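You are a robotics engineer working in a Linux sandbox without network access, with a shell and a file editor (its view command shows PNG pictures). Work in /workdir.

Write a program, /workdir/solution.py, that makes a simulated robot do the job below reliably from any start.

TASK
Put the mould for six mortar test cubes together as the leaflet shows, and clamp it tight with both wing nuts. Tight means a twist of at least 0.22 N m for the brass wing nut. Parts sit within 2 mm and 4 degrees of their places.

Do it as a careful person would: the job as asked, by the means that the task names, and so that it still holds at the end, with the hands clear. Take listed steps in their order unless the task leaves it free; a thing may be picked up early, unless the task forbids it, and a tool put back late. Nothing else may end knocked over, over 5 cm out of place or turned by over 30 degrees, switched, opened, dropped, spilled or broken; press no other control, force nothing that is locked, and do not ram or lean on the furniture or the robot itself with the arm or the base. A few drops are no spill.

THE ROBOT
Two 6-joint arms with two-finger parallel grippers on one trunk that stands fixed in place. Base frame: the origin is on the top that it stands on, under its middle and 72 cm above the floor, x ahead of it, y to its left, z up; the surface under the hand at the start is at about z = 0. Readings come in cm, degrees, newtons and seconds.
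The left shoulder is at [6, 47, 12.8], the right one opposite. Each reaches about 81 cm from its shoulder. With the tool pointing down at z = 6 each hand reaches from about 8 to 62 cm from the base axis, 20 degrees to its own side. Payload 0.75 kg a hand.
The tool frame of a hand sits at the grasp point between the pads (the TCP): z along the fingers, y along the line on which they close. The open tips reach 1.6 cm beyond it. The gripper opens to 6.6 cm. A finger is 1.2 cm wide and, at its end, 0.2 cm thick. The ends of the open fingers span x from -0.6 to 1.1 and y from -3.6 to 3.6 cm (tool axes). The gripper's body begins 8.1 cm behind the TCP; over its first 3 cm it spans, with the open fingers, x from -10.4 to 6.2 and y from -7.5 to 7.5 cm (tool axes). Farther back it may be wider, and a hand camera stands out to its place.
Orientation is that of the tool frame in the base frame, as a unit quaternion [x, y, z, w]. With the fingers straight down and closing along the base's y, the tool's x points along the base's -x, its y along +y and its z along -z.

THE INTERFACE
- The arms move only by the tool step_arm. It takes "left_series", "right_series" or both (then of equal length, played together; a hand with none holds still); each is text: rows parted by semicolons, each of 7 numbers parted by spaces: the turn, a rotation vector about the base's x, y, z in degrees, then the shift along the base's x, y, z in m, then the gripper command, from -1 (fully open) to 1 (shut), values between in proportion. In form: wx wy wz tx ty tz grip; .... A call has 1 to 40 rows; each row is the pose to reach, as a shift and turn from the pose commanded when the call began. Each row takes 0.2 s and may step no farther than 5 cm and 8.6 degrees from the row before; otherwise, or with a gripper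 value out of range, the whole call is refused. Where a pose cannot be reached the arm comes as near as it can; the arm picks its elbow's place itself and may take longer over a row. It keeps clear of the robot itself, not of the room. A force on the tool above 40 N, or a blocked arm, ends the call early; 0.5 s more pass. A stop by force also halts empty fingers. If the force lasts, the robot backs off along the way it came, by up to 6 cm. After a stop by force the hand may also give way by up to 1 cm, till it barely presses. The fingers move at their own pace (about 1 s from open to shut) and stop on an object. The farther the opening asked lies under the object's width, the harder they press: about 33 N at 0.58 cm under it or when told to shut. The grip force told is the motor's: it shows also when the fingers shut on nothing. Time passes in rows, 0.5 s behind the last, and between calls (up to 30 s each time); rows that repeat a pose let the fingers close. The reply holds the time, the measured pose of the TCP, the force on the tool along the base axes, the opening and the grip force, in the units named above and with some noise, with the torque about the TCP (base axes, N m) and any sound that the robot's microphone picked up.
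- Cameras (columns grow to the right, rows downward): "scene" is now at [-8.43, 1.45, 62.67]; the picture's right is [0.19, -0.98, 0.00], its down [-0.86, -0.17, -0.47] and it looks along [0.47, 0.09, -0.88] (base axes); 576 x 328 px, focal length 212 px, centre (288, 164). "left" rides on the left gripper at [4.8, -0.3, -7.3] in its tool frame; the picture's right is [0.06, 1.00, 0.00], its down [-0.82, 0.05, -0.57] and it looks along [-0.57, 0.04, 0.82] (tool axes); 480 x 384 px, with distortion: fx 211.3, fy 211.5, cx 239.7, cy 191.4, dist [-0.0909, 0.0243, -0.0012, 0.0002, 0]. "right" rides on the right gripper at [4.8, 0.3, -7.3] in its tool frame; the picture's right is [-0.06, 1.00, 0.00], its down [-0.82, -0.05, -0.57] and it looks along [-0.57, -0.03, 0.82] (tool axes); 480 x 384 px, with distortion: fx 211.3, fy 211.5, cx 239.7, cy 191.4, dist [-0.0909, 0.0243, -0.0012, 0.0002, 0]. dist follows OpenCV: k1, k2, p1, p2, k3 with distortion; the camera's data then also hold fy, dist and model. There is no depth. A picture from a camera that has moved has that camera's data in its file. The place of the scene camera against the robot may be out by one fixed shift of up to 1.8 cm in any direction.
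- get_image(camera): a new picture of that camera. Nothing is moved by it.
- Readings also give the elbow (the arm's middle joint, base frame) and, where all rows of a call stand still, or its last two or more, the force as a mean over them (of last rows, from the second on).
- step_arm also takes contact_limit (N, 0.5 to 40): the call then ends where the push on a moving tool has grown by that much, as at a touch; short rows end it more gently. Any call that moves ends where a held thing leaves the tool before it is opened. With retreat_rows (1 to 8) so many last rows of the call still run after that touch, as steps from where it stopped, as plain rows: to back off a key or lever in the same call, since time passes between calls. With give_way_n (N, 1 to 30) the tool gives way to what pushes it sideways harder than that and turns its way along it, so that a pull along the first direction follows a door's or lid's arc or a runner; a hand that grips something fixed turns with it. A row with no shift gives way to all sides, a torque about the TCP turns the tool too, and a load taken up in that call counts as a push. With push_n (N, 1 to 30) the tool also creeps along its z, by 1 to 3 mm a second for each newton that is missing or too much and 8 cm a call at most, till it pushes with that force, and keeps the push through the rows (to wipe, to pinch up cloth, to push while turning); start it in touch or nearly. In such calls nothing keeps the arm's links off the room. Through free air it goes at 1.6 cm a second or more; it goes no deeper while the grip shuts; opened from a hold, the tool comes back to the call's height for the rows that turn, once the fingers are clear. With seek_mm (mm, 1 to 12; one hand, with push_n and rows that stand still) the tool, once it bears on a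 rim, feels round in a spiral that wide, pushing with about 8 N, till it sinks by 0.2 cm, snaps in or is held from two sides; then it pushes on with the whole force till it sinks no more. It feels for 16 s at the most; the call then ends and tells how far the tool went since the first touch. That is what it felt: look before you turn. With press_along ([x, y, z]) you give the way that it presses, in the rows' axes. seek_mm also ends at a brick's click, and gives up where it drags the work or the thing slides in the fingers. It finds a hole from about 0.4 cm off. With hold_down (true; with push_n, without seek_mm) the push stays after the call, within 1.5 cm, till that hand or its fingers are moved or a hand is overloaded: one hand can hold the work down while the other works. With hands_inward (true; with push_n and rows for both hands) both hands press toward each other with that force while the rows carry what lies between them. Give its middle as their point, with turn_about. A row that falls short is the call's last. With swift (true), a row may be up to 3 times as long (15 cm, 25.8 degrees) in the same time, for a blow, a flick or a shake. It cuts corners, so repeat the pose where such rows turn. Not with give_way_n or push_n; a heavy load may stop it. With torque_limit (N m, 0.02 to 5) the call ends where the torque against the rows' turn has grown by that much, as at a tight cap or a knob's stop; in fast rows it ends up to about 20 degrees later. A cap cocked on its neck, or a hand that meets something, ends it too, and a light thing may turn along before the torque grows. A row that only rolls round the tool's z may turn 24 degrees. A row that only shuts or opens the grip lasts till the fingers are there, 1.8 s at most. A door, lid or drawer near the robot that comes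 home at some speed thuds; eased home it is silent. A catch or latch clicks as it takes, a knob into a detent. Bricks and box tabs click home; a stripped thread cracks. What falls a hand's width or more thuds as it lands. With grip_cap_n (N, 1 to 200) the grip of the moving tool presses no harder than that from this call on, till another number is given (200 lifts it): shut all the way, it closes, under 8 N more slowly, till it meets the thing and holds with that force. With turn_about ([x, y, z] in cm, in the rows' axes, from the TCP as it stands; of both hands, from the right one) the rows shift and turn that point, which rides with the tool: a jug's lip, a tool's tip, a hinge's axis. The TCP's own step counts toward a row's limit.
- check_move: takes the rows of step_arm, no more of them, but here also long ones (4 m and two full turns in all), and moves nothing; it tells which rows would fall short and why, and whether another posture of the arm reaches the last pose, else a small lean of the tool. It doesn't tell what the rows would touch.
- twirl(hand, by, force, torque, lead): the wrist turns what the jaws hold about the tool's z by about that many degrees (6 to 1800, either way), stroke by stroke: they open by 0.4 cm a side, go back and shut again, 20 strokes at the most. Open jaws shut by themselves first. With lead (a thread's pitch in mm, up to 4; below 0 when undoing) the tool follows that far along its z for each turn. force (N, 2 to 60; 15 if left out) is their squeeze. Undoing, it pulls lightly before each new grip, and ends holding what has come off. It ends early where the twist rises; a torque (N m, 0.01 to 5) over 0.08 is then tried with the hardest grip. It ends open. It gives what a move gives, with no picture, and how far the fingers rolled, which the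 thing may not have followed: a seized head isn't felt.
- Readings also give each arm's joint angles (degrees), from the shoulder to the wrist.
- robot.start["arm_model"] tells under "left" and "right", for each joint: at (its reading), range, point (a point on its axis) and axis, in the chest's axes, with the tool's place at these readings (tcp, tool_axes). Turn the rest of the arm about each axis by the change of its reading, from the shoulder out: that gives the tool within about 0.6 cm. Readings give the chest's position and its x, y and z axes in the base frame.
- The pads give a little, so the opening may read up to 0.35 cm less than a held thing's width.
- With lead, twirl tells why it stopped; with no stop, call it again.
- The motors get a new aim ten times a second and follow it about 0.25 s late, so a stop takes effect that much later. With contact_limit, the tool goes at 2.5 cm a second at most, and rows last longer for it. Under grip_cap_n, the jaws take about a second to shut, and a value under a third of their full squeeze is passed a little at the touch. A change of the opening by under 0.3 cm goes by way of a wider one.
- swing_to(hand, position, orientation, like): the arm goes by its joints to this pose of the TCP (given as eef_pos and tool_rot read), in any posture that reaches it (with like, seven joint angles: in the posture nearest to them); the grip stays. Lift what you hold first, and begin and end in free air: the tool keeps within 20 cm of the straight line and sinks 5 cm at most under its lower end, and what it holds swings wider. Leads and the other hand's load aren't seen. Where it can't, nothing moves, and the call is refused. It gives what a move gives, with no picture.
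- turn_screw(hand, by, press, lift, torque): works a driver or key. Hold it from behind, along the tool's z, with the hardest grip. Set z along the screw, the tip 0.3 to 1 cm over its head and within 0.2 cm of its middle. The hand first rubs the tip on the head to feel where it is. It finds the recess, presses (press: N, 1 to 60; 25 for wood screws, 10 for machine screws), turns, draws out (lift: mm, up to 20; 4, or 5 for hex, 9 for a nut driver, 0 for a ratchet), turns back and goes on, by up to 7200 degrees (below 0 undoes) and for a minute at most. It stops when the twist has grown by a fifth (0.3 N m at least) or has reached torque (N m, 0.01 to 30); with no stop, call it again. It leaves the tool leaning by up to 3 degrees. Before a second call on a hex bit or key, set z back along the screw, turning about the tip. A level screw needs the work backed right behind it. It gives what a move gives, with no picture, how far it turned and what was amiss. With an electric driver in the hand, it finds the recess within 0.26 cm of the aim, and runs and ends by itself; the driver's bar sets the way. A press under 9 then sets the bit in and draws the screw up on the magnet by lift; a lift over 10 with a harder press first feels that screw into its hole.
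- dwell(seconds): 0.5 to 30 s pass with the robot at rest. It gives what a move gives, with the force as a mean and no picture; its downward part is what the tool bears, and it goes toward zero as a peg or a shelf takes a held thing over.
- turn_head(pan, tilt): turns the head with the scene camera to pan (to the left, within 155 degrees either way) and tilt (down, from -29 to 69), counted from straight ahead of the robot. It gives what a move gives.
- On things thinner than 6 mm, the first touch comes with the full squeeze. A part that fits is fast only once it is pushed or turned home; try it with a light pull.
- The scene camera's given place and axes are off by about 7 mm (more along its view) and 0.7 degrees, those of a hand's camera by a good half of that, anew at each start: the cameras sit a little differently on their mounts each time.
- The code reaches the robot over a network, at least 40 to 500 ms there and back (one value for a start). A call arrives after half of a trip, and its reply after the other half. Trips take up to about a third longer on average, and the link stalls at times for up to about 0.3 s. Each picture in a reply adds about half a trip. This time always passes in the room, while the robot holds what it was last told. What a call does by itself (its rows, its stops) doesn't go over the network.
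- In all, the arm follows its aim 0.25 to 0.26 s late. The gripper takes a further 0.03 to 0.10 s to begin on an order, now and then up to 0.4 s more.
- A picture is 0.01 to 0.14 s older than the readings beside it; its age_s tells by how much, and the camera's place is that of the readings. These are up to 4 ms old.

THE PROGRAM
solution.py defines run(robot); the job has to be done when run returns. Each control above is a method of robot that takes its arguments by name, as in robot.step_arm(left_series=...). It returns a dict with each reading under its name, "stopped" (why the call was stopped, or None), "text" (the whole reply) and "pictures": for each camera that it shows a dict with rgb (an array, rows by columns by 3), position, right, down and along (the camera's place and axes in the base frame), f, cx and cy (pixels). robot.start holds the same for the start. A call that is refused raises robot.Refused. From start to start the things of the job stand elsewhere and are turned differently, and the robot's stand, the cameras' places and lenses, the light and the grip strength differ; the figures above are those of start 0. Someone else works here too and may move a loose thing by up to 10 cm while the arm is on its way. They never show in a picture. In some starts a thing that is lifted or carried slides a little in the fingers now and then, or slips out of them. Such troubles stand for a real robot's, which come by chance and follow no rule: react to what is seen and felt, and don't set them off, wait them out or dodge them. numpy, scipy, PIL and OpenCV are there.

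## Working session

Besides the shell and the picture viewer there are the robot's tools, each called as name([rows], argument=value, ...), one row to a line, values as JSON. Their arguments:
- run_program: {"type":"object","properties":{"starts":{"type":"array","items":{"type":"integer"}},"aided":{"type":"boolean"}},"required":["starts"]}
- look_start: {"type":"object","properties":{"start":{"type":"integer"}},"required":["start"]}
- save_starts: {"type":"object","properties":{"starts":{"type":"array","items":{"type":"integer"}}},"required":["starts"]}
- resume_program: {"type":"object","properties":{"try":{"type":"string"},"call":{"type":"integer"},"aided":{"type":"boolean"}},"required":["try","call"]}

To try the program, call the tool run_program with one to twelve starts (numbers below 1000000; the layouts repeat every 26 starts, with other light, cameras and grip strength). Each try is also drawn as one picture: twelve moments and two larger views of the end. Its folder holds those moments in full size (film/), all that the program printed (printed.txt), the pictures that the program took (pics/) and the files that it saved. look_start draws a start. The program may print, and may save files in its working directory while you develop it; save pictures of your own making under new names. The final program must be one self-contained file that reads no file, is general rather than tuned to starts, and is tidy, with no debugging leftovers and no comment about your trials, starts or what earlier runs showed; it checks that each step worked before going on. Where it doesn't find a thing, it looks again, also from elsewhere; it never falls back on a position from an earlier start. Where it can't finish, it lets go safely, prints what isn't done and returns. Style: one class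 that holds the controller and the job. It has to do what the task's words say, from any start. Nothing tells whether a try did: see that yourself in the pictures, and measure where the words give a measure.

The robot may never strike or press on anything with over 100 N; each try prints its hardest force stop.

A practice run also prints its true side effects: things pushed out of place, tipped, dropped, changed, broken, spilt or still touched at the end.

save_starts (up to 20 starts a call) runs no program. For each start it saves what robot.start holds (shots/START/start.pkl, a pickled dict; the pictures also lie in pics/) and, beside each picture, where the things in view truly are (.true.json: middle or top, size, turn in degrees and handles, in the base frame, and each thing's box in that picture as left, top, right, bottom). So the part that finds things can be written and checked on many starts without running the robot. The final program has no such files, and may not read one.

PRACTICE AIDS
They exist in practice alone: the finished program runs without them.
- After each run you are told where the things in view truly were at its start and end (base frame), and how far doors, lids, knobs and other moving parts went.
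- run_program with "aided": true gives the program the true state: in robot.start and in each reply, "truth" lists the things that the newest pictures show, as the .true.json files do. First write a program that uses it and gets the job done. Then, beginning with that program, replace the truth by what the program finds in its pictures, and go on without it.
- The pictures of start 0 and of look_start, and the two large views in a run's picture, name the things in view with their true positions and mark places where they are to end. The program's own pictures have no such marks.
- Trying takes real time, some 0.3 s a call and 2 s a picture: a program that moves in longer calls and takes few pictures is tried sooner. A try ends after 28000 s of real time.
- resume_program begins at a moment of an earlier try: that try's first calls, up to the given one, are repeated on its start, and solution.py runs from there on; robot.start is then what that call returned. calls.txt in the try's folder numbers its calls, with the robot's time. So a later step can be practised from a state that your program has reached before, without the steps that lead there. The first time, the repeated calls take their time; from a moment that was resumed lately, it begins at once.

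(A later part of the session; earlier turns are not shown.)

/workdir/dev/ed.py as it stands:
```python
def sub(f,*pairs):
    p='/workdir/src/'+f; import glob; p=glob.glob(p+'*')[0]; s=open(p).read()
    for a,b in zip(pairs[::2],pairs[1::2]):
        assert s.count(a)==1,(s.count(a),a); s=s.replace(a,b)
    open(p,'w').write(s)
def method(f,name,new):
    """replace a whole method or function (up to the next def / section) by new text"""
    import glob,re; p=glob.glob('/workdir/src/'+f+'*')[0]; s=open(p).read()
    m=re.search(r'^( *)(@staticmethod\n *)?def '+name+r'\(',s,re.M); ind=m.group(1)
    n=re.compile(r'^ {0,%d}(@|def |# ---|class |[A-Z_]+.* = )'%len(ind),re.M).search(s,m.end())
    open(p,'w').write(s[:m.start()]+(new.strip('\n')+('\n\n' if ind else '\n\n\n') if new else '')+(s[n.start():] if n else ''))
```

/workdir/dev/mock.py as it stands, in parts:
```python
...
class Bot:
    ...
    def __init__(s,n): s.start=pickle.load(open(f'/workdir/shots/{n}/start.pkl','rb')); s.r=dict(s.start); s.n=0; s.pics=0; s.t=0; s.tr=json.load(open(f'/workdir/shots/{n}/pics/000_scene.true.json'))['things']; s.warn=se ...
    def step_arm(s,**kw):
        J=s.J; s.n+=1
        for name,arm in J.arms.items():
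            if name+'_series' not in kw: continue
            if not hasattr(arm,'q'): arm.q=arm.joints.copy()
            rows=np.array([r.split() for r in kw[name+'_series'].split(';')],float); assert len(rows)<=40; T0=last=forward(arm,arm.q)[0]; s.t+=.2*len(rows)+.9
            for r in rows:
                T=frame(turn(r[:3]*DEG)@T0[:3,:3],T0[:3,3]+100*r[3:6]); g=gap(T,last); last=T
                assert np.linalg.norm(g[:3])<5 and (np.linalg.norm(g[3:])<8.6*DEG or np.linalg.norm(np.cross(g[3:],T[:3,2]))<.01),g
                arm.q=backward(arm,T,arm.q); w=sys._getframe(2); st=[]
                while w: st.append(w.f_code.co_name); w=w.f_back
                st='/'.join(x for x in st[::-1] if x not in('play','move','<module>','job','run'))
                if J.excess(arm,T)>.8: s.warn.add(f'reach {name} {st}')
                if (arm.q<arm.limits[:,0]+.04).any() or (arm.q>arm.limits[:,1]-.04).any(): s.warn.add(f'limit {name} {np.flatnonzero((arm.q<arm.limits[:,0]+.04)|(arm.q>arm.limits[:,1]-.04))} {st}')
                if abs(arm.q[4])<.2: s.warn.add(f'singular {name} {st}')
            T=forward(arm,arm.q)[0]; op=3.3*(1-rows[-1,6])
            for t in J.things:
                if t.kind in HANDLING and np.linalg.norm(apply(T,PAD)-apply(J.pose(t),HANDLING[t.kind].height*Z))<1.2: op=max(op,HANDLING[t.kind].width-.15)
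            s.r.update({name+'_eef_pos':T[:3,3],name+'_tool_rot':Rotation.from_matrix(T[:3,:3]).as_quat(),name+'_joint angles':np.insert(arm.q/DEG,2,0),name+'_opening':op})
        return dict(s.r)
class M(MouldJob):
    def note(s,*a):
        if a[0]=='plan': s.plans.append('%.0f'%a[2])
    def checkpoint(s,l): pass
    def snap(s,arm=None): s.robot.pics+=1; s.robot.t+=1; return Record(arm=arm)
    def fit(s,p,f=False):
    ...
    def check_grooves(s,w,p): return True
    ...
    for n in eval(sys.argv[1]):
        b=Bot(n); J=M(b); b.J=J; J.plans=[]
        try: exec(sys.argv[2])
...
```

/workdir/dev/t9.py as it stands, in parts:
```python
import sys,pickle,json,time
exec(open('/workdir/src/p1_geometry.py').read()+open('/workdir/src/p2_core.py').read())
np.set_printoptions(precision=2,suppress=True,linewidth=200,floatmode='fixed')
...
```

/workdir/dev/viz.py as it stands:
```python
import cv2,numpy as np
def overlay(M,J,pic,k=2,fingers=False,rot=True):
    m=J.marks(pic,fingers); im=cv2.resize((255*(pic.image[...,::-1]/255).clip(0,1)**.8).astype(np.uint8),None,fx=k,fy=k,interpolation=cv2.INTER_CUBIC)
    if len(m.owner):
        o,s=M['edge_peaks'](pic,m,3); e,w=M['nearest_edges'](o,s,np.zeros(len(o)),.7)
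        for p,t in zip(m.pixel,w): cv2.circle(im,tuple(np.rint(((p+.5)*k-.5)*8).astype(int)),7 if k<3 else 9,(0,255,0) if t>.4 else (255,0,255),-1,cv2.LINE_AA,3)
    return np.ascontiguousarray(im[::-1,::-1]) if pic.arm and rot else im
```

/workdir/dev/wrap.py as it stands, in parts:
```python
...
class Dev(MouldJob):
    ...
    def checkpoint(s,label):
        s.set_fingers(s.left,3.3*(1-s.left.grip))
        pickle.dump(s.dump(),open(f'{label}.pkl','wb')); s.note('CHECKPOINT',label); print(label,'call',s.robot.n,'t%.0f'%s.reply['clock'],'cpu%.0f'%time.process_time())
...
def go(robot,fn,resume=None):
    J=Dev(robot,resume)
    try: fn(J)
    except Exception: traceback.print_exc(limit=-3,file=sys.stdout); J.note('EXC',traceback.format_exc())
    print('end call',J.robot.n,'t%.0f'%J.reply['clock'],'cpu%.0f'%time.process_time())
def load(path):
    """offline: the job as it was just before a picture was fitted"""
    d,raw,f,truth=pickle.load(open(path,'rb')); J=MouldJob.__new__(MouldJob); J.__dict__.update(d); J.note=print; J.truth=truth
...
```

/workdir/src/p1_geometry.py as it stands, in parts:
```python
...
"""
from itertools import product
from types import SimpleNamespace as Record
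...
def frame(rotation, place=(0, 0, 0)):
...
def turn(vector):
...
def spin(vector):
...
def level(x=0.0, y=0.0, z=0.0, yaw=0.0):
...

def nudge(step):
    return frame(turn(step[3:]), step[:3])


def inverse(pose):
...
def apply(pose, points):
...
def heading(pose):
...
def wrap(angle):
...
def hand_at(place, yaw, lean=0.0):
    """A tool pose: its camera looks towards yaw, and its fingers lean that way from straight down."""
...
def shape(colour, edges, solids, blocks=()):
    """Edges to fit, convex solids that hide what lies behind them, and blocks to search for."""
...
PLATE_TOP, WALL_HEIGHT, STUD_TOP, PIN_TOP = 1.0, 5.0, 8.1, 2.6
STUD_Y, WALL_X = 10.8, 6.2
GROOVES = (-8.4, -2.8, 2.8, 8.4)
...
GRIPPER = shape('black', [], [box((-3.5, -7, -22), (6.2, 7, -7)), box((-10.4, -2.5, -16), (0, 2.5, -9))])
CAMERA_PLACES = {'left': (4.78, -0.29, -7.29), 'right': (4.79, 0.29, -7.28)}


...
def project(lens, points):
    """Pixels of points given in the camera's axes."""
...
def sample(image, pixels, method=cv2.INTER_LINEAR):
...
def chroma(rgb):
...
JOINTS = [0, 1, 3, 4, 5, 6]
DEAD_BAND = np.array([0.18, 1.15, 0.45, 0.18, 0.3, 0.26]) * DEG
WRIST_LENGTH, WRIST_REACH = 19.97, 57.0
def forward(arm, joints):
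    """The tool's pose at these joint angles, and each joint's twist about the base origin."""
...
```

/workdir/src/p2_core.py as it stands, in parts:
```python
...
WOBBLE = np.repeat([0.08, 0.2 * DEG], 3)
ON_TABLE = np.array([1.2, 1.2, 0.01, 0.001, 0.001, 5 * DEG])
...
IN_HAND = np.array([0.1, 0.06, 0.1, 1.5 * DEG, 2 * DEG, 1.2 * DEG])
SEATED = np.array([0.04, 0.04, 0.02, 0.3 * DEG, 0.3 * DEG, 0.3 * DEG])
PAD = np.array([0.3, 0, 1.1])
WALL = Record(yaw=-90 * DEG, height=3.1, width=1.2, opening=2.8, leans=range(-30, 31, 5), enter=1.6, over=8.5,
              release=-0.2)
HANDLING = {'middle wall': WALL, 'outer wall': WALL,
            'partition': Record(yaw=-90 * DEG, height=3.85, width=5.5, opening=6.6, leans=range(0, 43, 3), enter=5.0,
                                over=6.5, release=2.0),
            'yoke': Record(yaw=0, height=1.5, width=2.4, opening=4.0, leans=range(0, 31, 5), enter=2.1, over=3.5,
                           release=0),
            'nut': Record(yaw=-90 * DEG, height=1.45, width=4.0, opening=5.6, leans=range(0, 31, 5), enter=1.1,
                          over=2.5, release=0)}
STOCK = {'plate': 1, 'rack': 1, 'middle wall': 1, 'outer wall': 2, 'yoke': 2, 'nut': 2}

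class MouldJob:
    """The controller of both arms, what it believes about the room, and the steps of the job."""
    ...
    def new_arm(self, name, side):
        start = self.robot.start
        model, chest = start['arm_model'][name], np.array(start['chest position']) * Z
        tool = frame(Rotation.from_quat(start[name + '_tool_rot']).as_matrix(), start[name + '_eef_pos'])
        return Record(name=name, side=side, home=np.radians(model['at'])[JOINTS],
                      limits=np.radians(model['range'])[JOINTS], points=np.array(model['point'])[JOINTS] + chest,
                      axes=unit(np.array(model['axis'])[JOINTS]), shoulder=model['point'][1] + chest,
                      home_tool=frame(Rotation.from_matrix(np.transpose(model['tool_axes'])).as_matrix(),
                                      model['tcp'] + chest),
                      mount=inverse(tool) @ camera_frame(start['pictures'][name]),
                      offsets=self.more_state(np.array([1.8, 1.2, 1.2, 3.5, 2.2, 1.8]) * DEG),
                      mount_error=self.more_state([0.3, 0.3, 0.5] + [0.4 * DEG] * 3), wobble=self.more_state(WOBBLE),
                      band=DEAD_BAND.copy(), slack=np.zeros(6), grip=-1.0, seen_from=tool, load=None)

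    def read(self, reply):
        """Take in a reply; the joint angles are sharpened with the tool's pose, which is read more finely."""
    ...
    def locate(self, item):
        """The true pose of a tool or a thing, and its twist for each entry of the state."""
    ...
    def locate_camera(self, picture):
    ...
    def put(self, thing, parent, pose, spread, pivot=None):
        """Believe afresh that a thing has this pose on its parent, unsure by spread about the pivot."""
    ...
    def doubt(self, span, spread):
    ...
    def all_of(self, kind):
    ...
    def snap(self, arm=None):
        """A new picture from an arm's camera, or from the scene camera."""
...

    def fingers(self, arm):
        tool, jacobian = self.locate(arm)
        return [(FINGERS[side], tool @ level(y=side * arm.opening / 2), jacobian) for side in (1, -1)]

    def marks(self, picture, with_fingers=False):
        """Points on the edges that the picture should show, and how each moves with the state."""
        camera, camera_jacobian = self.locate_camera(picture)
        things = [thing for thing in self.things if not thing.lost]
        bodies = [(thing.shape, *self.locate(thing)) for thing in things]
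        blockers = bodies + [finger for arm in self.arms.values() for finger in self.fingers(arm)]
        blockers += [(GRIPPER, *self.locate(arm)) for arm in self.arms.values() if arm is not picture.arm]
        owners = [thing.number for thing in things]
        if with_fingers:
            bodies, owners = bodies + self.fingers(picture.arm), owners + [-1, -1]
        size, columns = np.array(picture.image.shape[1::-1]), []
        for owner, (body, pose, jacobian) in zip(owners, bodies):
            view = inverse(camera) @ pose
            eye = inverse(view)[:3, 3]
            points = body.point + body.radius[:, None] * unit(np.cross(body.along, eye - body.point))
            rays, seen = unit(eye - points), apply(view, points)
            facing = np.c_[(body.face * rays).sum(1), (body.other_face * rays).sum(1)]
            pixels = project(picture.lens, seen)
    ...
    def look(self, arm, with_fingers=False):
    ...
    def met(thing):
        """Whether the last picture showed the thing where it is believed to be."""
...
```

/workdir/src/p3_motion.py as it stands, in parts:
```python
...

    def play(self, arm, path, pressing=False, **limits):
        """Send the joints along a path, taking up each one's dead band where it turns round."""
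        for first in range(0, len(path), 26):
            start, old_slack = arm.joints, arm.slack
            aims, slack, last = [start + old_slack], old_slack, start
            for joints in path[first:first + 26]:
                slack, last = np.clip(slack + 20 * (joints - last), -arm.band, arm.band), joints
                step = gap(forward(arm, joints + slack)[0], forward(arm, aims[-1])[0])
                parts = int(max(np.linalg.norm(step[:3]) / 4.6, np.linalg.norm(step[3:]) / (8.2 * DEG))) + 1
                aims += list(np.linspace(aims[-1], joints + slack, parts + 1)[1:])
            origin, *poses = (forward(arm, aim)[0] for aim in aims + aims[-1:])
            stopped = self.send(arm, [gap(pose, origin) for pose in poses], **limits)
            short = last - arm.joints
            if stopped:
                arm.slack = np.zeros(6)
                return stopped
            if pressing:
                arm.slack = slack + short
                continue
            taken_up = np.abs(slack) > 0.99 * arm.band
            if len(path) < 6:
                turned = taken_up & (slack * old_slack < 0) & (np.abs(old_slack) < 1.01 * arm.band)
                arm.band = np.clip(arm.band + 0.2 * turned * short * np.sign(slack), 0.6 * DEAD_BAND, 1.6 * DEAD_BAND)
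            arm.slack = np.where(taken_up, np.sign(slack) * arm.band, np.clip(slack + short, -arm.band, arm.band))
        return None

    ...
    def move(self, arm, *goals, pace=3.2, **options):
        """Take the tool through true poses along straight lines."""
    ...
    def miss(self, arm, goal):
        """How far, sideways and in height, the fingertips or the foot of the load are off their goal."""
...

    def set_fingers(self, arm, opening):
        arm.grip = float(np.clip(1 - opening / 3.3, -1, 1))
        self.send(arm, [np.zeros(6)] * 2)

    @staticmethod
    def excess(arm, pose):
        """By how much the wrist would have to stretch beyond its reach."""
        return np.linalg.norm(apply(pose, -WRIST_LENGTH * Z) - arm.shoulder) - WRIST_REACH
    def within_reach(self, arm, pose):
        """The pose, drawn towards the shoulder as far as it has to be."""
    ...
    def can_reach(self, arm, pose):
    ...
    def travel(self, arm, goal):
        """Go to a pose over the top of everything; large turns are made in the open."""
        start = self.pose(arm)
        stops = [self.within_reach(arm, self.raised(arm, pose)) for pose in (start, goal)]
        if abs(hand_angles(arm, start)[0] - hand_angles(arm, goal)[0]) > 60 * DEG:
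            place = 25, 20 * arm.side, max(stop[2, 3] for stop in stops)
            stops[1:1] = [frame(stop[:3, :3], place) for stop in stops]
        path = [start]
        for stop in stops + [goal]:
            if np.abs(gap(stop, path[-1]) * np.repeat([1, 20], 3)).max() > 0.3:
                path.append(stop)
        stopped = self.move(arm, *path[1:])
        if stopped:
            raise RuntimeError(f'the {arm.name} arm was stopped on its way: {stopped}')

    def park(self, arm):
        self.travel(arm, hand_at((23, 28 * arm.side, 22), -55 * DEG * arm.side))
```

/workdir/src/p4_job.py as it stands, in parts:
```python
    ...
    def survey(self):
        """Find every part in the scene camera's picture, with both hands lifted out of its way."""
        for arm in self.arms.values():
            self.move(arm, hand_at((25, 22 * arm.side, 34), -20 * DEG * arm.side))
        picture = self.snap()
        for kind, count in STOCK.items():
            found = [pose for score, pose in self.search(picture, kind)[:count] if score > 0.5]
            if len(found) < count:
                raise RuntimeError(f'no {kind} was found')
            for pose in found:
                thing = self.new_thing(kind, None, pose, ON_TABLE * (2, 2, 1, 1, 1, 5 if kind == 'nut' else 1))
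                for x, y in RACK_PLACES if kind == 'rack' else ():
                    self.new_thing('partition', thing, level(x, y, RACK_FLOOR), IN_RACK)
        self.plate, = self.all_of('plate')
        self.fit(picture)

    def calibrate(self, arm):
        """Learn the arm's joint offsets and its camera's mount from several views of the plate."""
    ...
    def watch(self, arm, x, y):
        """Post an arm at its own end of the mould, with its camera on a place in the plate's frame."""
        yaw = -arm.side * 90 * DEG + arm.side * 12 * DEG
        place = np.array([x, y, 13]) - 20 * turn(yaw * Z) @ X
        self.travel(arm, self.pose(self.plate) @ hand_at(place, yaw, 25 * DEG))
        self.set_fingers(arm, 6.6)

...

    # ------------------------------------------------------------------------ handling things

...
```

```bash
cd /workdir; cp -r src /tmp/src_v1
PYTHONPATH=dev python3 - <<'EOF'
from ed import *
sub('p1',"DEAD_BAND = np.array([0.18, 1.15, 0.45, 0.18, 0.3, 0.26]) * DEG","DEAD_BAND = np.array([0.15, 1.1, 0.32, 0.11, 0.19, 0.17]) * DEG",
"CAMERA_PLACES = {'left': (4.78, -0.29, -7.29), 'right': (4.79, 0.29, -7.28)}\n","""

def hand_bodies(tool, opening):
    return [(FINGERS[side], tool @ level(y=side * opening / 2)) for side in (1, -1)] + [(GRIPPER, tool)]


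def room(bodies, points):
    \"\"\"About the least distance from shapes at their poses to the table and to any of the points.\"\"\"
    least = 2.0
    for body, pose in bodies:
        local = apply(inverse(pose), points)
        local = local[((local > body.low - 2) & (local < body.high + 2)).all(1)]
        heights = np.tensordot(local, body.planes[..., :3], (1, 2)) + body.planes[..., 3]
        least = min(heights.max(-1).min(initial=least), apply(pose, np.vstack(body.solids))[:, 2].min() + 0.2)
    return least
""")
sub('p2',"band=DEAD_BAND.copy(), slack=np.zeros(6), grip=-1.0,","band=DEAD_BAND, sag=-1.1 * DEG * np.eye(6)[1], aim=None, grip=-1.0,",
"""    def fingers(self, arm):
        tool, jacobian = self.locate(arm)
        return [(FINGERS[side], tool @ level(y=side * arm.opening / 2), jacobian) for side in (1, -1)]
""","""    def hand(self, arm):
        tool, jacobian = self.locate(arm)
        return [(body, pose, jacobian) for body, pose in hand_bodies(tool, arm.opening)]
""",
"""        blockers = bodies + [finger for arm in self.arms.values() for finger in self.fingers(arm)]
        blockers += [(GRIPPER, *self.locate(arm)) for arm in self.arms.values() if arm is not picture.arm]
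""","""        blockers = bodies + [part for arm in self.arms.values() for part in self.hand(arm)[:3 - (arm is picture.arm)]]
""","bodies + self.fingers(picture.arm), owners","bodies + self.hand(picture.arm)[:2], owners")
s=open('src/p2_core.py').read()
a=s.index('WALL = Record('); b=s.index('STOCK = ')
s=s[:a]+'''WALL = Record(yaw=-90 * DEG, height=3.1, width=1.2, opening=2.8, leans=range(-30, 31, 5), enter=1.6, over=8.5,
              release=-0.2, tamp=0.0)
HANDLING = {'middle wall': WALL, 'outer wall': WALL,
            'partition': Record(yaw=-90 * DEG, height=3.85, width=5.5, opening=6.6, leans=range(0, 46, 3), enter=5.0,
                                over=7.8, release=2.0, tamp=3.0),
            'yoke': Record(yaw=0, height=1.35, width=2.4, opening=4.0, leans=range(0, 31, 5), enter=2.1, over=3.6,
                           release=0.2, tamp=1.4),
            'nut': Record(yaw=-90 * DEG, height=0.95, width=4.0, opening=5.6, leans=range(0, 31, 5), enter=1.1,
                          over=2.5, release=0)}
'''+s[b:]
open('src/p2_core.py','w').write(s)
method('p3','send','''
    def take_aim(self, arm):
        """Command the pose that the arm already has, so that the commanded pose is known exactly."""
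        arm.aim = arm.joints + arm.sag
        pose = forward(arm, arm.aim)[0]
        with suppress(self.robot.Refused):
            self.read(self.robot.swing_to(hand=arm.name, position=pose[:3, 3].tolist(),
                                          orientation=Rotation.from_matrix(pose[:3, :3]).as_quat().tolist(),
                                          like=self.reply[arm.name + '_joint angles']))

    def send(self, arm, aims, **limits):
        """Play one row for each set of joint angles; tells why the call was stopped, if it was."""
        origin, arm.aim = forward(arm, arm.aim)[0], aims[-1]
        steps = [gap(forward(arm, aim)[0], origin) for aim in aims]
        rows = [np.r_[step[3:] / DEG, step[:3] / 100, arm.grip] for step in steps]
        text = ';'.join(' '.join(f'{value:.6f}' for value in row) for row in rows)
        self.read(self.robot.step_arm(**{arm.name + '_series': text}, **limits))
        stopped = self.reply['stopped']
        if stopped:
            self.take_aim(arm)
        return stopped
''')
method('p3','play','''
    def play(self, arm, path, pressing=False, **limits):
        """Send the joints along a path, aiming ahead by each one's sag and by the dead band it has to take up."""
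        for first in range(0, len(path), 26):
            aims, last = [arm.aim], arm.joints
            slack = old_slack = np.clip(arm.aim - arm.sag - last, -arm.band, arm.band)
            for joints in path[first:first + 26]:
                slack, last = np.clip(slack + 20 * (joints - last), -arm.band, arm.band), joints
                step = gap(forward(arm, joints + arm.sag + slack)[0], forward(arm, aims[-1])[0])
                parts = int(max(np.linalg.norm(step[:3]) / 4.6, np.linalg.norm(step[3:]) / (8.2 * DEG))) + 1
                aims += list(np.linspace(aims[-1], joints + arm.sag + slack, parts + 1)[1:])
            stopped = self.send(arm, aims[1:] + aims[-1:], **limits)
            if stopped:
                return stopped
            lag, taken_up = arm.aim - arm.sag - arm.joints, np.abs(slack) > 0.99 * arm.band
            surprise = (lag - np.where(taken_up, slack, np.clip(lag, -arm.band, arm.band))) * (not pressing)
            if np.abs(surprise).max() > 3 * DEG:
                self.take_aim(arm)
                return 'it fell short'
            if len(path) < 6:
                turned = taken_up & (slack * old_slack < 0)
                arm.band = np.clip(arm.band + 0.12 * turned * surprise * np.sign(slack), DEAD_BAND / 2, DEAD_BAND * 2)
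            arm.sag = arm.sag + 0.6 * surprise
        return None
''')
method('p3','settle','''
    def settle(self, arm, goal, sideways, height):
        """Correct the tool until its readings put it at the goal."""
        for _ in range(5):
            if np.all(np.less(self.miss(arm, goal), (sideways, height))):
                return
            self.move(arm, goal, pace=1.5)
''')
method('p3','set_fingers','''
    def set_fingers(self, arm, opening):
        grip = float(np.clip(1 - opening / 3.3, -1, 1))
        if grip != arm.grip:
            arm.grip = grip
            self.send(arm, [arm.aim] * 2)
''')
sub('p3',"""        path = [start]
        for stop in stops + [goal]:
""","""        other = self.other(arm)
        if min((stop[1, 3] - self.pose(other)[1, 3]) * arm.side for stop in stops[1:] + [goal]) < 16:
            self.park(other)
        path = [start]
        for stop in stops + [goal]:
""","""    def park(self, arm):
""","""    def other(self, arm):
        return self.right if arm is self.left else self.left

    def park(self, arm):
""")
sub('p1',"from itertools import product","from contextlib import suppress\nfrom itertools import product")
sub('p4',"""            self.move(arm, hand_at((25, 22 * arm.side, 34), -20 * DEG * arm.side))
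""","""            self.take_aim(arm)
            self.move(arm, hand_at((25, 22 * arm.side, 34), -20 * DEG * arm.side))
""")
s=open('src/p4_job.py').read()
a=s.index('    # ------------------------------------------------------------------------ handling things')
s=s[:a]+'''    # ------------------------------------------------------------------------ planning

    def obstacles(self, but):
        """Points on the edges of everything that stands about."""
        return np.vstack([apply(self.pose(thing), np.vstack([thing.shape.point + thing.shape.radius[:, None] * axis
                                                             for axis in (X, Y)]))
                          for thing in self.things if thing is not but and not thing.lost])

    @staticmethod
    def grips(kind):
        """Tool poses in a thing's frame."""
        how = HANDLING[kind]
        return [hand_at(how.height * Z, yaw, lean * DEG) @ level(*-PAD)
                for lean in how.leans for yaw in (how.yaw, how.yaw + np.pi)]

    def plan(self, arm, thing, start, goals, seating=True):
        """The best grip with which an arm can take a thing at start and bring it to one of the goals, if any."""
        how, plans = HANDLING[thing.kind], []
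        for grip, goal in product(self.grips(thing.kind), goals):
            lean = np.arccos(-grip[2, 2]) / DEG
            ends = level(z=2.5) @ start @ grip, level(z=how.enter * seating + 1.5) @ goal @ grip
            if all(self.can_reach(arm, end) for end in ends) and not (seating and thing.kind == 'nut' and lean > 1):
                stretch = max(-3, *(self.excess(arm, end) for end in ends))
                backwards = [abs(wrap(heading(end @ DOWN) + arm.side * 60 * DEG)) > 110 * DEG for end in ends]
                plans.append(Record(cost=lean + 3 * stretch + np.dot((25, 40), backwards), arm=arm, grip=grip, goal=goal))
        obstacles = self.obstacles(thing) if plans else None
        for plan in sorted(plans, key=lambda plan: plan.cost):
            ends = start @ plan.grip, level(z=(how.enter - 1.2) * seating) @ plan.goal @ plan.grip
            if all(room(hand_bodies(end, how.opening), obstacles) > 0.1 for end in ends):
                return plan
        return None

    def best_plan(self, thing, start, goals):
        plans = [self.plan(arm, thing, start, goals) for arm in self.arms.values()]
        return min(filter(None, plans), key=lambda plan: plan.cost, default=None)

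    def free_spots(self, thing):
        """Poses on bare table between the arms, the more central ones first."""
        picture = self.look(None)
        camera, spots = inverse(self.locate_camera(picture)[0]), []
        bare = (np.abs(chroma(picture.image) - picture.table).max(-1) < 0.12) | (picture.image.max(-1) < 90)
        rim = np.stack(np.meshgrid(*(np.linspace(-half, half, 9) for half in thing.shape.high[:2] + 2.5), 0), -1)
        for x, y, yaw in product(range(12, 44, 2), range(-12, 13, 2), (0, 45, 90, 135)):
            spot = level(x, y, 0, yaw * DEG)
            points = apply(spot, rim.reshape(-1, 3))
            pixels = project(picture.lens, apply(camera, points))
            if sample(bare.astype(np.float32), pixels[None]).mean() > 0.9 and np.hypot(*points[:, :2].T).min() > 7:
                spots.append((abs(y) + 0.3 * abs(x - 18), spot, points))
        for other in self.things:
            if other is not thing and other.parent is None:
                local = inverse(self.pose(other))
                spots = [spot for spot in spots
                         if not (np.abs(apply(local, spot[2])[:, :2]) < other.shape.high[:2] + 0.5).all(1).any()]
        return [spot[1] for spot in sorted(spots, key=lambda spot: spot[0])]

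    def plan_handover(self, thing, goals):
        """How one arm can set a thing down where the other can take it on to a goal."""
        plans = []
        for spot in self.free_spots(thing):
            onward = self.best_plan(thing, spot, goals)
            plan = onward and self.plan(self.other(onward.arm), thing, self.pose(thing),
                                        [spot, spot @ level(yaw=np.pi)], seating=False)
            if plan:
                plan.cost += onward.cost
                plans.append(plan)
            if len(plans) == 12:
                break
        return min(plans, key=lambda plan: plan.cost, default=None)

    # ------------------------------------------------------------------------ handling things

    def take(self, arm, thing, grip):
        """Grasp a thing with a grip given in its frame and lift it a little."""
        how = HANDLING[thing.kind]
        above = thing.shape.high[2] - how.height + 1.2

        def goal(height=0.0):
            return level(z=height) @ self.pose(thing) @ grip

        self.travel(arm, self.within_reach(arm, goal(above + 3)))
        self.set_fingers(arm, how.opening)
        self.doubt(thing.span, ON_TABLE * (0.2, 0.2, 0, 0, 0, 0.3) * (thing.parent is None))
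        self.look(arm)
        self.move(arm, goal(above), pace=1.5)
        self.look(arm)
        if not self.met(thing):
            return False
        self.settle(arm, goal(above), 0.2, 0.4)
        self.move(arm, goal(0.15), pace=0.8)
        self.look(arm)
        self.settle(arm, goal(), 0.1, 0.12)
        held = inverse(self.pose(arm)) @ self.pose(thing)
        self.set_fingers(arm, 0)
        self.note('grip', thing.kind, arm.opening, gap(held, inverse(grip)) / np.repeat([1, DEG], 3))
        if abs(arm.opening - how.width + 0.15) > 0.4:
            self.set_fingers(arm, how.opening)
            return False
        self.hold(arm, thing, held)
        self.look(arm)
        self.move(arm, level(z=2.2) @ self.pose(arm), pace=0.8)
        self.doubt(arm.wobble, WOBBLE)
        self.doubt(thing.span, IN_HAND / 2)
        self.look(arm)
        return self.met(thing)

    def hold(self, arm, thing, held):
        """Believe that the fingers have squared the thing up between them."""
        how = HANDLING[thing.kind]
        pad = level(*PAD)
        closing = held[:3, :3] @ turn(how.yaw * Z) @ Y
        held = pad @ spin(np.cross(closing, Y) * np.sign(closing[1])) @ inverse(pad) @ held
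        held = level(y=-apply(held, how.height * Z)[1]) @ held
        self.put(thing, arm, held, IN_HAND, pivot=pad)
        arm.load = thing

    def tool_for(self, arm, pose):
        """Where the tool must be for its load to have this pose."""
        return pose @ inverse(self.pose(arm.load)) @ self.pose(arm)

    def over(self, arm, seat, height):
        """Where the tool must be for its load to be at a height over a seat on the plate."""
        return self.tool_for(arm, self.pose(self.plate) @ level(z=height) @ seat)

    def offset(self, thing, seat):
        """Shift and turn of a thing from its seat, in the seat's axes."""
        return gap(inverse(self.pose(self.plate) @ seat) @ self.pose(thing), SAME)

    def look_both(self, arm):
        self.look(self.other(arm))
        self.look(arm)

    def align(self, arm, seat, height):
        """Hold the load at a height over its seat, looking and correcting until both agree."""
        for _ in range(3):
            self.settle(arm, self.over(arm, seat, height), 0.1, 0.2)
            self.look_both(arm)
            self.note('offset', self.offset(arm.load, seat) / np.repeat([1, DEG], 3))
            if np.all(np.less(self.miss(arm, self.over(arm, seat, height)), (0.11, 0.25))):
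                return

    def lower(self, arm, seat, height):
        """Press the load down towards a height over its seat; tells how high it stays."""
        self.move(arm, self.over(arm, seat, height), pace=0.3, pressing=True)
        self.doubt(self.plate.span, ON_TABLE / 60)
        self.note('lowered', height, self.offset(arm.load, seat) / np.repeat([1, DEG], 3))
        return self.offset(arm.load, seat)[2]

    def let_go(self, arm, parent, pose, spread):
        thing, arm.load = arm.load, None
        self.set_fingers(arm, HANDLING[thing.kind].opening)
        self.put(thing, parent, pose, spread)
        self.doubt(arm.wobble, WOBBLE)
        self.move(arm, self.within_reach(arm, level(z=3.5) @ self.pose(arm)), pace=1.0)

    def set_down(self, arm, spot):
        """Put the load on the table."""
        self.travel(arm, self.within_reach(arm, self.tool_for(arm, level(z=3) @ spot)))
        self.doubt(arm.load.span, IN_HAND)
        self.look(arm)
        self.settle(arm, self.tool_for(arm, level(z=0.8) @ spot), 0.3, 0.2)
        self.move(arm, self.tool_for(arm, level(z=-0.15) @ spot), pace=0.3, pressing=True)
        pose = self.pose(arm.load)
        self.let_go(arm, None, level(*pose[:2, 3], 0, heading(pose)), ON_TABLE / 4)
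        self.look(arm)

    def bring(self, arm, seat):
        """Carry the load over its seat and have the other hand's camera look on."""
        self.travel(arm, self.within_reach(arm, self.over(arm, seat, HANDLING[arm.load.kind].over)))
        self.watch(self.other(arm), seat[0, 3], seat[1, 3] - 6 * arm.side * ('wall' in arm.load.kind))
        self.doubt(arm.load.span, IN_HAND)
        self.look_both(arm)

    def insert(self, arm, seat):
        """Fit the load into its seat as deep as the fingers may go, and let go of it."""
        thing, how = arm.load, HANDLING[arm.load.kind]
        for _ in range(6):
            self.align(arm, seat, how.enter + 0.45)
            if self.lower(arm, seat, how.enter - 1.0) < how.enter - 0.5:
                break
            self.move(arm, level(z=0.8) @ self.pose(arm), pace=0.5)
            self.doubt(thing.span, IN_HAND)
            self.look(arm)
        else:
            raise RuntimeError(f'the {thing.kind} does not go in')
        obstacles = self.obstacles(thing)
        free = [height for height in np.arange(how.release, how.enter - 1.0, 0.1)
                if room(hand_bodies(self.over(arm, seat, height), how.opening), obstacles) > 0.1]
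        self.lower(arm, seat, min(free, default=how.enter - 1.0))
        self.doubt(thing.span, IN_HAND)
        self.look_both(arm)
        self.note('deep', self.offset(thing, seat) / np.repeat([1, DEG], 3))
        self.let_go(arm, self.plate, seat, SEATED)

    def is_seated(self, arm, thing, seat):
        """Look whether a thing is down in its seat; if not, the belief is left where it seems to be."""
        for height, unsure in ((0, 0.1), (1.5, 1.0)):
            self.put(thing, self.plate, level(z=height) @ seat, SEATED * (1 + height) + np.r_[unsure * Z, 0, 0, 0])
            self.look_both(arm)
            self.note('seated?', thing.kind, self.offset(thing, seat) / np.repeat([1, DEG], 3), self.met(thing))
            if self.met(thing):
                break
        return self.met(thing) and self.offset(thing, seat)[2] < 0.13

    def tamp(self, arm, thing, seat, grip):
        """Push a thing that sticks down into its seat with the fingertips."""
        how = HANDLING[thing.kind]
        down = self.pose(self.plate) @ level(z=thing.shape.high[2] - how.height + 0.5) @ seat @ grip
        self.settle(arm, level(z=how.enter) @ down, 0.2, 0.5)
        self.set_fingers(arm, how.tamp)
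        self.move(arm, level(z=-0.5) @ down, pace=0.4, pressing=True)
        self.move(arm, level(z=3) @ down, pace=1.0)
        self.set_fingers(arm, how.opening)

    # ------------------------------------------------------------------------ the steps

    def fetch(self, thing, seats):
        """Take a thing with an arm that can bring it to one of the seats; the other arm may have to pass it on."""
        for _ in range(5):
            plate = self.pose(self.plate)
            goals = [plate @ seat for seat in seats]
            direct = self.best_plan(thing, self.pose(thing), goals)
            plan = direct or self.plan_handover(thing, goals)
            if not plan:
                raise RuntimeError(f'no arm can bring the {thing.kind} to its place')
            self.note('plan', plan.cost, np.arccos(-plan.grip[2, 2]) / DEG, plan.arm.name, plan.goal[:3, 3], bool(direct))
            if not self.take(plan.arm, thing, plan.grip):
                raise RuntimeError('no grasp')
            if direct:
                plan.seat = inverse(plate) @ plan.goal
                return plan
            self.set_down(plan.arm, plan.goal)
            self.park(plan.arm)
        raise RuntimeError(f'the {thing.kind} could not be picked up')

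    def mount(self, thing, seats):
        """Put a thing into one of the seats; tells which."""
        plan = self.fetch(thing, seats)
        self.bring(plan.arm, plan.seat)
        self.insert(plan.arm, plan.seat)
        for _ in range(3):
            if self.is_seated(plan.arm, thing, plan.seat):
                return plan.seat
            self.tamp(plan.arm, thing, plan.seat, plan.grip)
        raise RuntimeError(f'the {thing.kind} does not go down into its seat')

    def fit_walls(self):
        self.mount(self.all_of('middle wall')[0], both_ways(0, 0, PLATE_TOP))
        seats = [level(-WALL_X, 0, PLATE_TOP), level(WALL_X, 0, PLATE_TOP, np.pi)]
        for wall in self.all_of('outer wall'):
            plan = self.best_plan(wall, self.pose(wall), [self.pose(self.plate)])
            self.travel(plan.arm, self.within_reach(plan.arm, level(z=6) @ self.pose(wall) @ plan.grip))
            self.set_fingers(plan.arm, 6.6)
            self.check_grooves(wall, self.look(plan.arm))
            used = self.mount(wall, seats)
            seats = [seat for seat in seats if seat[0, 3] * used[0, 3] < 0]
        self.checkpoint('walls')

    def fit_partitions(self):
        """The rack's near row fills the mould's far row, and the other way round, so that each is within reach."""
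        partitions = sorted(self.all_of('partition'), key=lambda thing: self.pose(thing)[0, 3])
        for x, row in ((WALL_X / 2, partitions[:4]), (-WALL_X / 2, partitions[4:])):
            for y, partition in zip(GROOVES, sorted(row, key=lambda thing: self.pose(thing)[1, 3])):
                self.mount(partition, both_ways(x, y, PLATE_TOP))
        self.checkpoint('partitions')

    def fit_yokes(self):
        for y, yoke in zip((-STUD_Y, STUD_Y), self.all_of('yoke')):
            self.mount(yoke, both_ways(0, y, YOKE_FOOT))
        self.checkpoint('yokes')

    def prepare(self):
        self.survey()
        self.calibrate(self.right)
        self.park(self.right)
        self.calibrate(self.left)
        self.checkpoint('ready')


def run(robot):
    MouldJob(robot).run()
'''
open('src/p4_job.py','w').write(s)
sub('p1',"def nudge(step):","def both_ways(x, y, z):\n    return [level(x, y, z), level(x, y, z, np.pi)]\n\n\ndef nudge(step):","STUD_Y, WALL_X = 10.8, 6.2","STUD_Y, WALL_X, YOKE_FOOT = 10.8, 6.2, 5.2")
EOF
python3 - <<'EOF'
s=open('/workdir/dev/wrap.py').read()
s=s.replace("s.set_fingers(s.left,3.3*(1-s.left.grip))","s.send(s.left,[s.left.aim]*2)")
open('/workdir/dev/wrap.py','w').write(s)
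s=open('/workdir/dev/mock.py').read()
s=s.replace("    def step_arm(s,**kw):","    def swing_to(s,**kw): return dict(s.r)\n    def step_arm(s,**kw):")
s=s.replace("s.plans.append('%.0f'%a[2])","s.plans.append(a[3][0]+'%.0f'%a[2]+('' if a[5] else '>%.0f,%.0f'%tuple(a[4][:2])))")
s=s.replace("return Record(arm=arm)","""; return Record(arm=arm) if arm else s.pic0
    def new_arm(s,*a):
        r=super().new_arm(*a); r.sag=r.sag*0; return r""".lstrip('; ').join(['','']))
s=s.replace("b.J=J; J.plans=[]","b.J=J; J.plans=[]; b.get_image=lambda camera:b.start; J.pic0=MouldJob.snap(J); J.pic0.image[:]=np.median(J.pic0.image[200:215,200:380].reshape(-1,3),0); J.pic0.table=chroma(J.pic0.image[0,0])")
open('/workdir/dev/mock.py','w').write(s)
EOF
time python3 dev/mock.py '[0,21]' 'J.prepare();J.fit_walls();J.fit_partitions();J.fit_yokes()'
```

```text
0 | calls | 218 | pics | 188 | t800 | l0 l0 l0 r0 r9 r24 l27 r0 r0 r21 l30 r0 r0>14,0 l0
21 | calls | 219 | pics | 188 | t804 | l0 l0 l10 r0 r0 r9 r24 r0 r0 r0 r21 r0 r0>12,-6 l0 | reach left prepare/survey
real	0m43.961s
user	0m43.222s
sys	0m0.212s
```

```bash
cd /workdir; cat > solution.py <<'EOF'
import sys; sys.path.insert(0,'/workdir/dev')
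from wrap import *
def job(J):
    J.prepare(); J.fit_walls(); J.fit_partitions(); J.fit_yokes()
def run(robot): go(robot,job)
EOF
```

```text
(no output)
```

run_program(starts=[0,21,11,5], aided=true)

```text
start 0: the program ran to its end; ended at 220 s after 127 calls; force stops 0; side effects: none; picture: runs/014_start0/film.png
truly, at the start (base frame, cm): mould base middle [27.7, 5.7, 4.1], turned -86.0 degrees; outer mould wall middle [23.7, 33.4, 2.5], turned -95.0 degrees; outer mould wall middle [28.0, 35.4, 2.5], turned -93.0 degrees; middle mould wall middle [36.3, 34.4, 2.5], turned -87.0 degrees; mould partition middle [19.2, -13.7, 2.9], turned -90.0 degrees; mould partition middle [19.2, -17.9, 2.9], turned -90.0 degrees; mould partition middle [19.2, -22.1, 2.9], turned -90.0 degrees; mould partition middle [19.2, -26.3, 2.9], turned -90.0 degrees; mould partition middle [27.8, -13.7, 2.9], turned -90.0 degrees; mould partition middle [27.8, -17.9, 2.9], turned -90.0 degrees; mould partition middle [27.8, -22.1, 2.9], turned -90.0 degrees; mould partition middle [27.8, -26.3, 2.9], turned -90.0 degrees; mould yoke middle [16.0, -32.6, 0.9], turned -95.0 degrees; mould yoke middle [33.3, -36.9, 0.9], turned -66.0 degrees; brass wing nut middle [12.1, 17.9, 1.2], turned -114.0 degrees; brass wing nut middle [12.4, 34.5, 1.2], turned -118.0 degrees
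truly, at the end (base frame, cm): mould base middle [27.7, 5.7, 4.1], turned -86.0 degrees; outer mould wall middle [21.5, 5.3, 3.5], turned -86.0 degrees; outer mould wall middle [33.9, 6.1, 3.5], turned 94.0 degrees; middle mould wall middle [27.7, 5.7, 3.5], turned -86.0 degrees; mould partition middle [19.2, -13.7, 2.9], turned -90.0 degrees; mould partition middle [19.2, -17.9, 2.9], turned -90.0 degrees; mould partition middle [19.2, -22.1, 2.9], turned -90.0 degrees; mould partition middle [19.2, -26.3, 2.9], turned -90.0 degrees; mould partition middle [27.8, -13.7, 2.9], turned -90.0 degrees; mould partition middle [27.8, -17.9, 2.9], turned -90.0 degrees; mould partition middle [27.8, -22.1, 2.9], turned -90.0 degrees; mould partition middle [27.8, -26.3, 2.9], turned -90.0 degrees; mould yoke middle [16.0, -32.6, 0.9], turned -95.0 degrees; mould yoke middle [33.3, -36.9, 0.9], turned -66.0 degrees; brass wing nut middle [12.1, 17.9, 1.2], turned -114.0 degrees; brass wing nut middle [12.4, 34.5, 1.2], turned -118.0 degrees
ready call 23 t49 cpu11
walls call 123 t213 cpu35
Traceback (most recent call last):
  File "built.py", line 1233, in fit_partitions
    self.mount(partition, both_ways(x, y, PLATE_TOP))
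    ~~~~~~~~~~^^^^^^^^^^^^^^^^^^^^^^^^^^^^^^^^^^^^^^^
  File "built.py", line 1207, in mount
    plan = self.fetch(thing, seats)
  File "built.py", line 1197, in fetch
    raise RuntimeError('no grasp')
RuntimeError: no grasp
end call 127 t220 cpu36

start 21: the program ran to its end; ended at 193 s after 103 calls; force stops 0; side effects: none; picture: runs/014_start21/film.png
truly, at the start (base frame, cm): mould base middle [30.1, -1.1, 4.1], turned -91.0 degrees; outer mould wall middle [29.6, 29.9, 2.5], turned -88.0 degrees; outer mould wall middle [41.7, 28.6, 2.5], turned -86.0 degrees; middle mould wall middle [36.9, 26.7, 2.5], turned -87.0 degrees; mould partition middle [24.2, -18.7, 2.9], turned -90.0 degrees; mould partition middle [24.2, -22.9, 2.9], turned -90.0 degrees; mould partition middle [24.2, -27.1, 2.9], turned -90.0 degrees; mould partition middle [24.2, -31.3, 2.9], turned -90.0 degrees; mould partition middle [32.8, -18.7, 2.9], turned -90.0 degrees; mould partition middle [32.8, -22.9, 2.9], turned -90.0 degrees; mould partition middle [32.8, -27.1, 2.9], turned -90.0 degrees; mould partition middle [32.8, -31.3, 2.9], turned -90.0 degrees; mould yoke middle [29.6, -38.3, 0.9], turned -89.0 degrees; mould yoke middle [36.0, -45.0, 0.9], turned -109.0 degrees; brass wing nut middle [14.1, 8.3, 1.2], turned -108.0 degrees; brass wing nut middle [14.0, 22.2, 1.2], turned -60.0 degrees
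truly, at the end (base frame, cm): mould base middle [30.1, -1.1, 4.1], turned -91.0 degrees; outer mould wall middle [23.8, -0.9, 3.5], turned -91.0 degrees; outer mould wall middle [44.0, 28.8, 0.6], turned -85.0 degrees; middle mould wall middle [30.0, -1.0, 3.5], turned -91.0 degrees; mould partition middle [24.2, -18.7, 2.9], turned -90.0 degrees; mould partition middle [24.2, -22.9, 2.9], turned -90.0 degrees; mould partition middle [24.2, -27.1, 2.9], turned -90.0 degrees; mould partition middle [24.2, -31.3, 2.9], turned -90.0 degrees; mould partition middle [32.8, -18.7, 2.9], turned -90.0 degrees; mould partition middle [32.8, -22.9, 2.9], turned -90.0 degrees; mould partition middle [32.8, -27.1, 2.9], turned -90.0 degrees; mould partition middle [32.8, -31.3, 2.9], turned -90.0 degrees; mould yoke middle [29.6, -38.3, 0.9], turned -89.0 degrees; brass wing nut middle [14.1, 8.3, 1.2], turned -108.0 degrees; brass wing nut middle [14.0, 22.2, 1.2], turned -60.0 degrees; mould leaflet middle [59.8, 45.9, 13.3], turned -95.0 degrees
ready call 23 t52 cpu11
Traceback (most recent call last):
  File "built.py", line 1208, in mount
    self.bring(plan.arm, plan.seat)
    ~~~~~~~~~~^^^^^^^^^^^^^^^^^^^^^
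  File "built.py", line 1138, in bring
    self.travel(arm, self.within_reach(arm, self.over(arm, seat, HANDLING[arm.load.kind].over)))
    ~~~~~~~~~~~^^^^^^^^^^^^^^^^^^^^^^^^^^^^^^^^^^^^^^^^^^^^^^^^^^^^^^^^^^^^^^^^^^^^^^^^^^^^^^^^^
  File "built.py", line 911, in travel
    raise RuntimeError(f'the {arm.name} arm was stopped on its way: {stopped}')
RuntimeError: the left arm was stopped on its way: stopped in row 9 (left hand): the held thing left the tool; the commanded pose is now the measured one
end call 103 t192 cpu30

start 11: the program ran to its end; ended at 181 s after 109 calls; force stops 0; side effects: none; picture: runs/014_start11/film.png
truly, at the start (base frame, cm): mould base middle [29.1, 11.7, 4.1], turned -88.0 degrees; outer mould wall middle [27.5, 39.5, 2.5], turned -96.0 degrees; outer mould wall middle [32.7, 39.4, 2.5], turned -92.0 degrees; middle mould wall middle [50.6, 34.8, 2.5], turned -96.0 degrees; mould partition middle [24.2, -8.7, 2.9], turned -90.0 degrees; mould partition middle [24.2, -12.9, 2.9], turned -90.0 degrees; mould partition middle [24.2, -17.1, 2.9], turned -90.0 degrees; mould partition middle [24.2, -21.3, 2.9], turned -90.0 degrees; mould partition middle [32.8, -8.7, 2.9], turned -90.0 degrees; mould partition middle [32.8, -12.9, 2.9], turned -90.0 degrees; mould partition middle [32.8, -17.1, 2.9], turned -90.0 degrees; mould partition middle [32.8, -21.3, 2.9], turned -90.0 degrees; mould yoke middle [23.4, -28.0, 0.9], turned -85.0 degrees; mould yoke middle [27.2, -37.0, 0.9], turned -94.0 degrees; brass wing nut middle [17.8, 28.1, 1.2], turned -91.0 degrees; brass wing nut middle [20.4, 33.9, 1.2], turned -108.0 degrees
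truly, at the end (base frame, cm): mould base middle [29.1, 11.7, 4.1], turned -88.0 degrees; outer mould wall middle [27.5, 39.5, 2.5], turned -96.0 degrees; outer mould wall middle [23.1, 11.4, 4.3], turned -89.0 degrees; middle mould wall middle [29.0, 11.8, 3.5], turned -88.0 degrees; mould partition middle [24.2, -8.7, 2.9], turned -90.0 degrees; mould partition middle [24.2, -12.9, 2.9], turned -90.0 degrees; mould partition middle [24.2, -17.1, 2.9], turned -90.0 degrees; mould partition middle [24.2, -21.3, 2.9], turned -90.0 degrees; mould partition middle [32.8, -8.7, 2.9], turned -90.0 degrees; mould partition middle [32.8, -12.9, 2.9], turned -90.0 degrees; mould partition middle [32.8, -17.1, 2.9], turned -90.0 degrees; mould partition middle [32.8, -21.3, 2.9], turned -90.0 degrees; mould yoke middle [23.4, -28.0, 0.9], turned -85.0 degrees; mould yoke middle [27.2, -37.0, 0.9], turned -94.0 degrees; brass wing nut middle [17.8, 28.1, 1.2], turned -91.0 degrees; brass wing nut middle [20.4, 33.9, 1.2], turned -108.0 degrees
ready call 23 t49 cpu11
Traceback (most recent call last):
  File "solution.py", line 4, in job
    J.prepare(); J.fit_walls(); J.fit_partitions(); J.fit_yokes()
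                 ~~~~~~~~~~~^^
  File "built.py", line 1224, in fit_walls
    used = self.mount(wall, seats)
  File "built.py", line 1214, in mount
    raise RuntimeError(f'the {thing.kind} does not go down into its seat')
RuntimeError: the outer wall does not go down into its seat
end call 109 t181 cpu29

start 5: the program ran to its end; ended at 368 s after 207 calls; force stops 0; side effects: mould partition is still touched; picture: runs/014_start5/film.png
truly, at the start (base frame, cm): mould base middle [30.4, 0.2, 4.1], turned -103.0 degrees; outer mould wall middle [25.8, 29.6, 2.5], turned -93.0 degrees; outer mould wall middle [32.7, 29.2, 2.5], turned -89.0 degrees; middle mould wall middle [44.8, 27.6, 2.5], turned -60.0 degrees; mould partition middle [24.2, -18.7, 2.9], turned -90.0 degrees; mould partition middle [24.2, -22.9, 2.9], turned -90.0 degrees; mould partition middle [24.2, -27.1, 2.9], turned -90.0 degrees; mould partition middle [24.2, -31.3, 2.9], turned -90.0 degrees; mould partition middle [32.8, -18.7, 2.9], turned -90.0 degrees; mould partition middle [32.8, -22.9, 2.9], turned -90.0 degrees; mould partition middle [32.8, -27.1, 2.9], turned -90.0 degrees; mould partition middle [32.8, -31.3, 2.9], turned -90.0 degrees; mould yoke middle [28.0, -38.1, 0.9], turned -84.0 degrees; mould yoke middle [24.7, -45.7, 0.9], turned -113.0 degrees; brass wing nut middle [15.5, 17.0, 1.2], turned -118.0 degrees; brass wing nut middle [10.3, 21.4, 1.2], turned -99.0 degrees
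truly, at the end (base frame, cm): mould base middle [30.4, 0.2, 4.1], turned -103.0 degrees; outer mould wall middle [36.5, -1.2, 3.5], turned 77.0 degrees; outer mould wall middle [24.4, 1.5, 3.5], turned -103.0 degrees; middle mould wall middle [30.4, 0.2, 3.5], turned -103.0 degrees; mould partition middle [24.2, -18.7, 2.9], turned -90.0 degrees; mould partition middle [24.2, -22.9, 2.9], turned -90.0 degrees; mould partition middle [24.2, -27.1, 2.9], turned -90.0 degrees; mould partition middle [32.0, -8.2, 9.4], turned -104.0 degrees; mould partition middle [32.8, -18.7, 2.9], turned -90.0 degrees; mould partition middle [32.8, -22.9, 2.9], turned -90.0 degrees; mould partition middle [32.8, -27.1, 2.9], turned -90.0 degrees; mould partition middle [32.8, -31.3, 2.9], turned -90.0 degrees; mould yoke middle [28.0, -38.1, 0.9], turned -84.0 degrees; mould yoke middle [24.7, -45.7, 0.9], turned -113.0 degrees; brass wing nut middle [15.5, 17.0, 1.2], turned -118.0 degrees; brass wing nut middle [10.3, 21.4, 1.2], turned -99.0 degrees
ready call 23 t54 cpu11
walls call 136 t258 cpu36
Traceback (most recent call last):
  File "built.py", line 1233, in fit_partitions
    self.mount(partition, both_ways(x, y, PLATE_TOP))
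    ~~~~~~~~~~^^^^^^^^^^^^^^^^^^^^^^^^^^^^^^^^^^^^^^^
  File "built.py", line 1209, in mount
    self.insert(plan.arm, plan.seat)
    ~~~~~~~~~~~^^^^^^^^^^^^^^^^^^^^^
  File "built.py", line 1154, in insert
    raise RuntimeError(f'the {thing.kind} does not go in')
RuntimeError: the partition does not go in
end call 207 t368 cpu54
```

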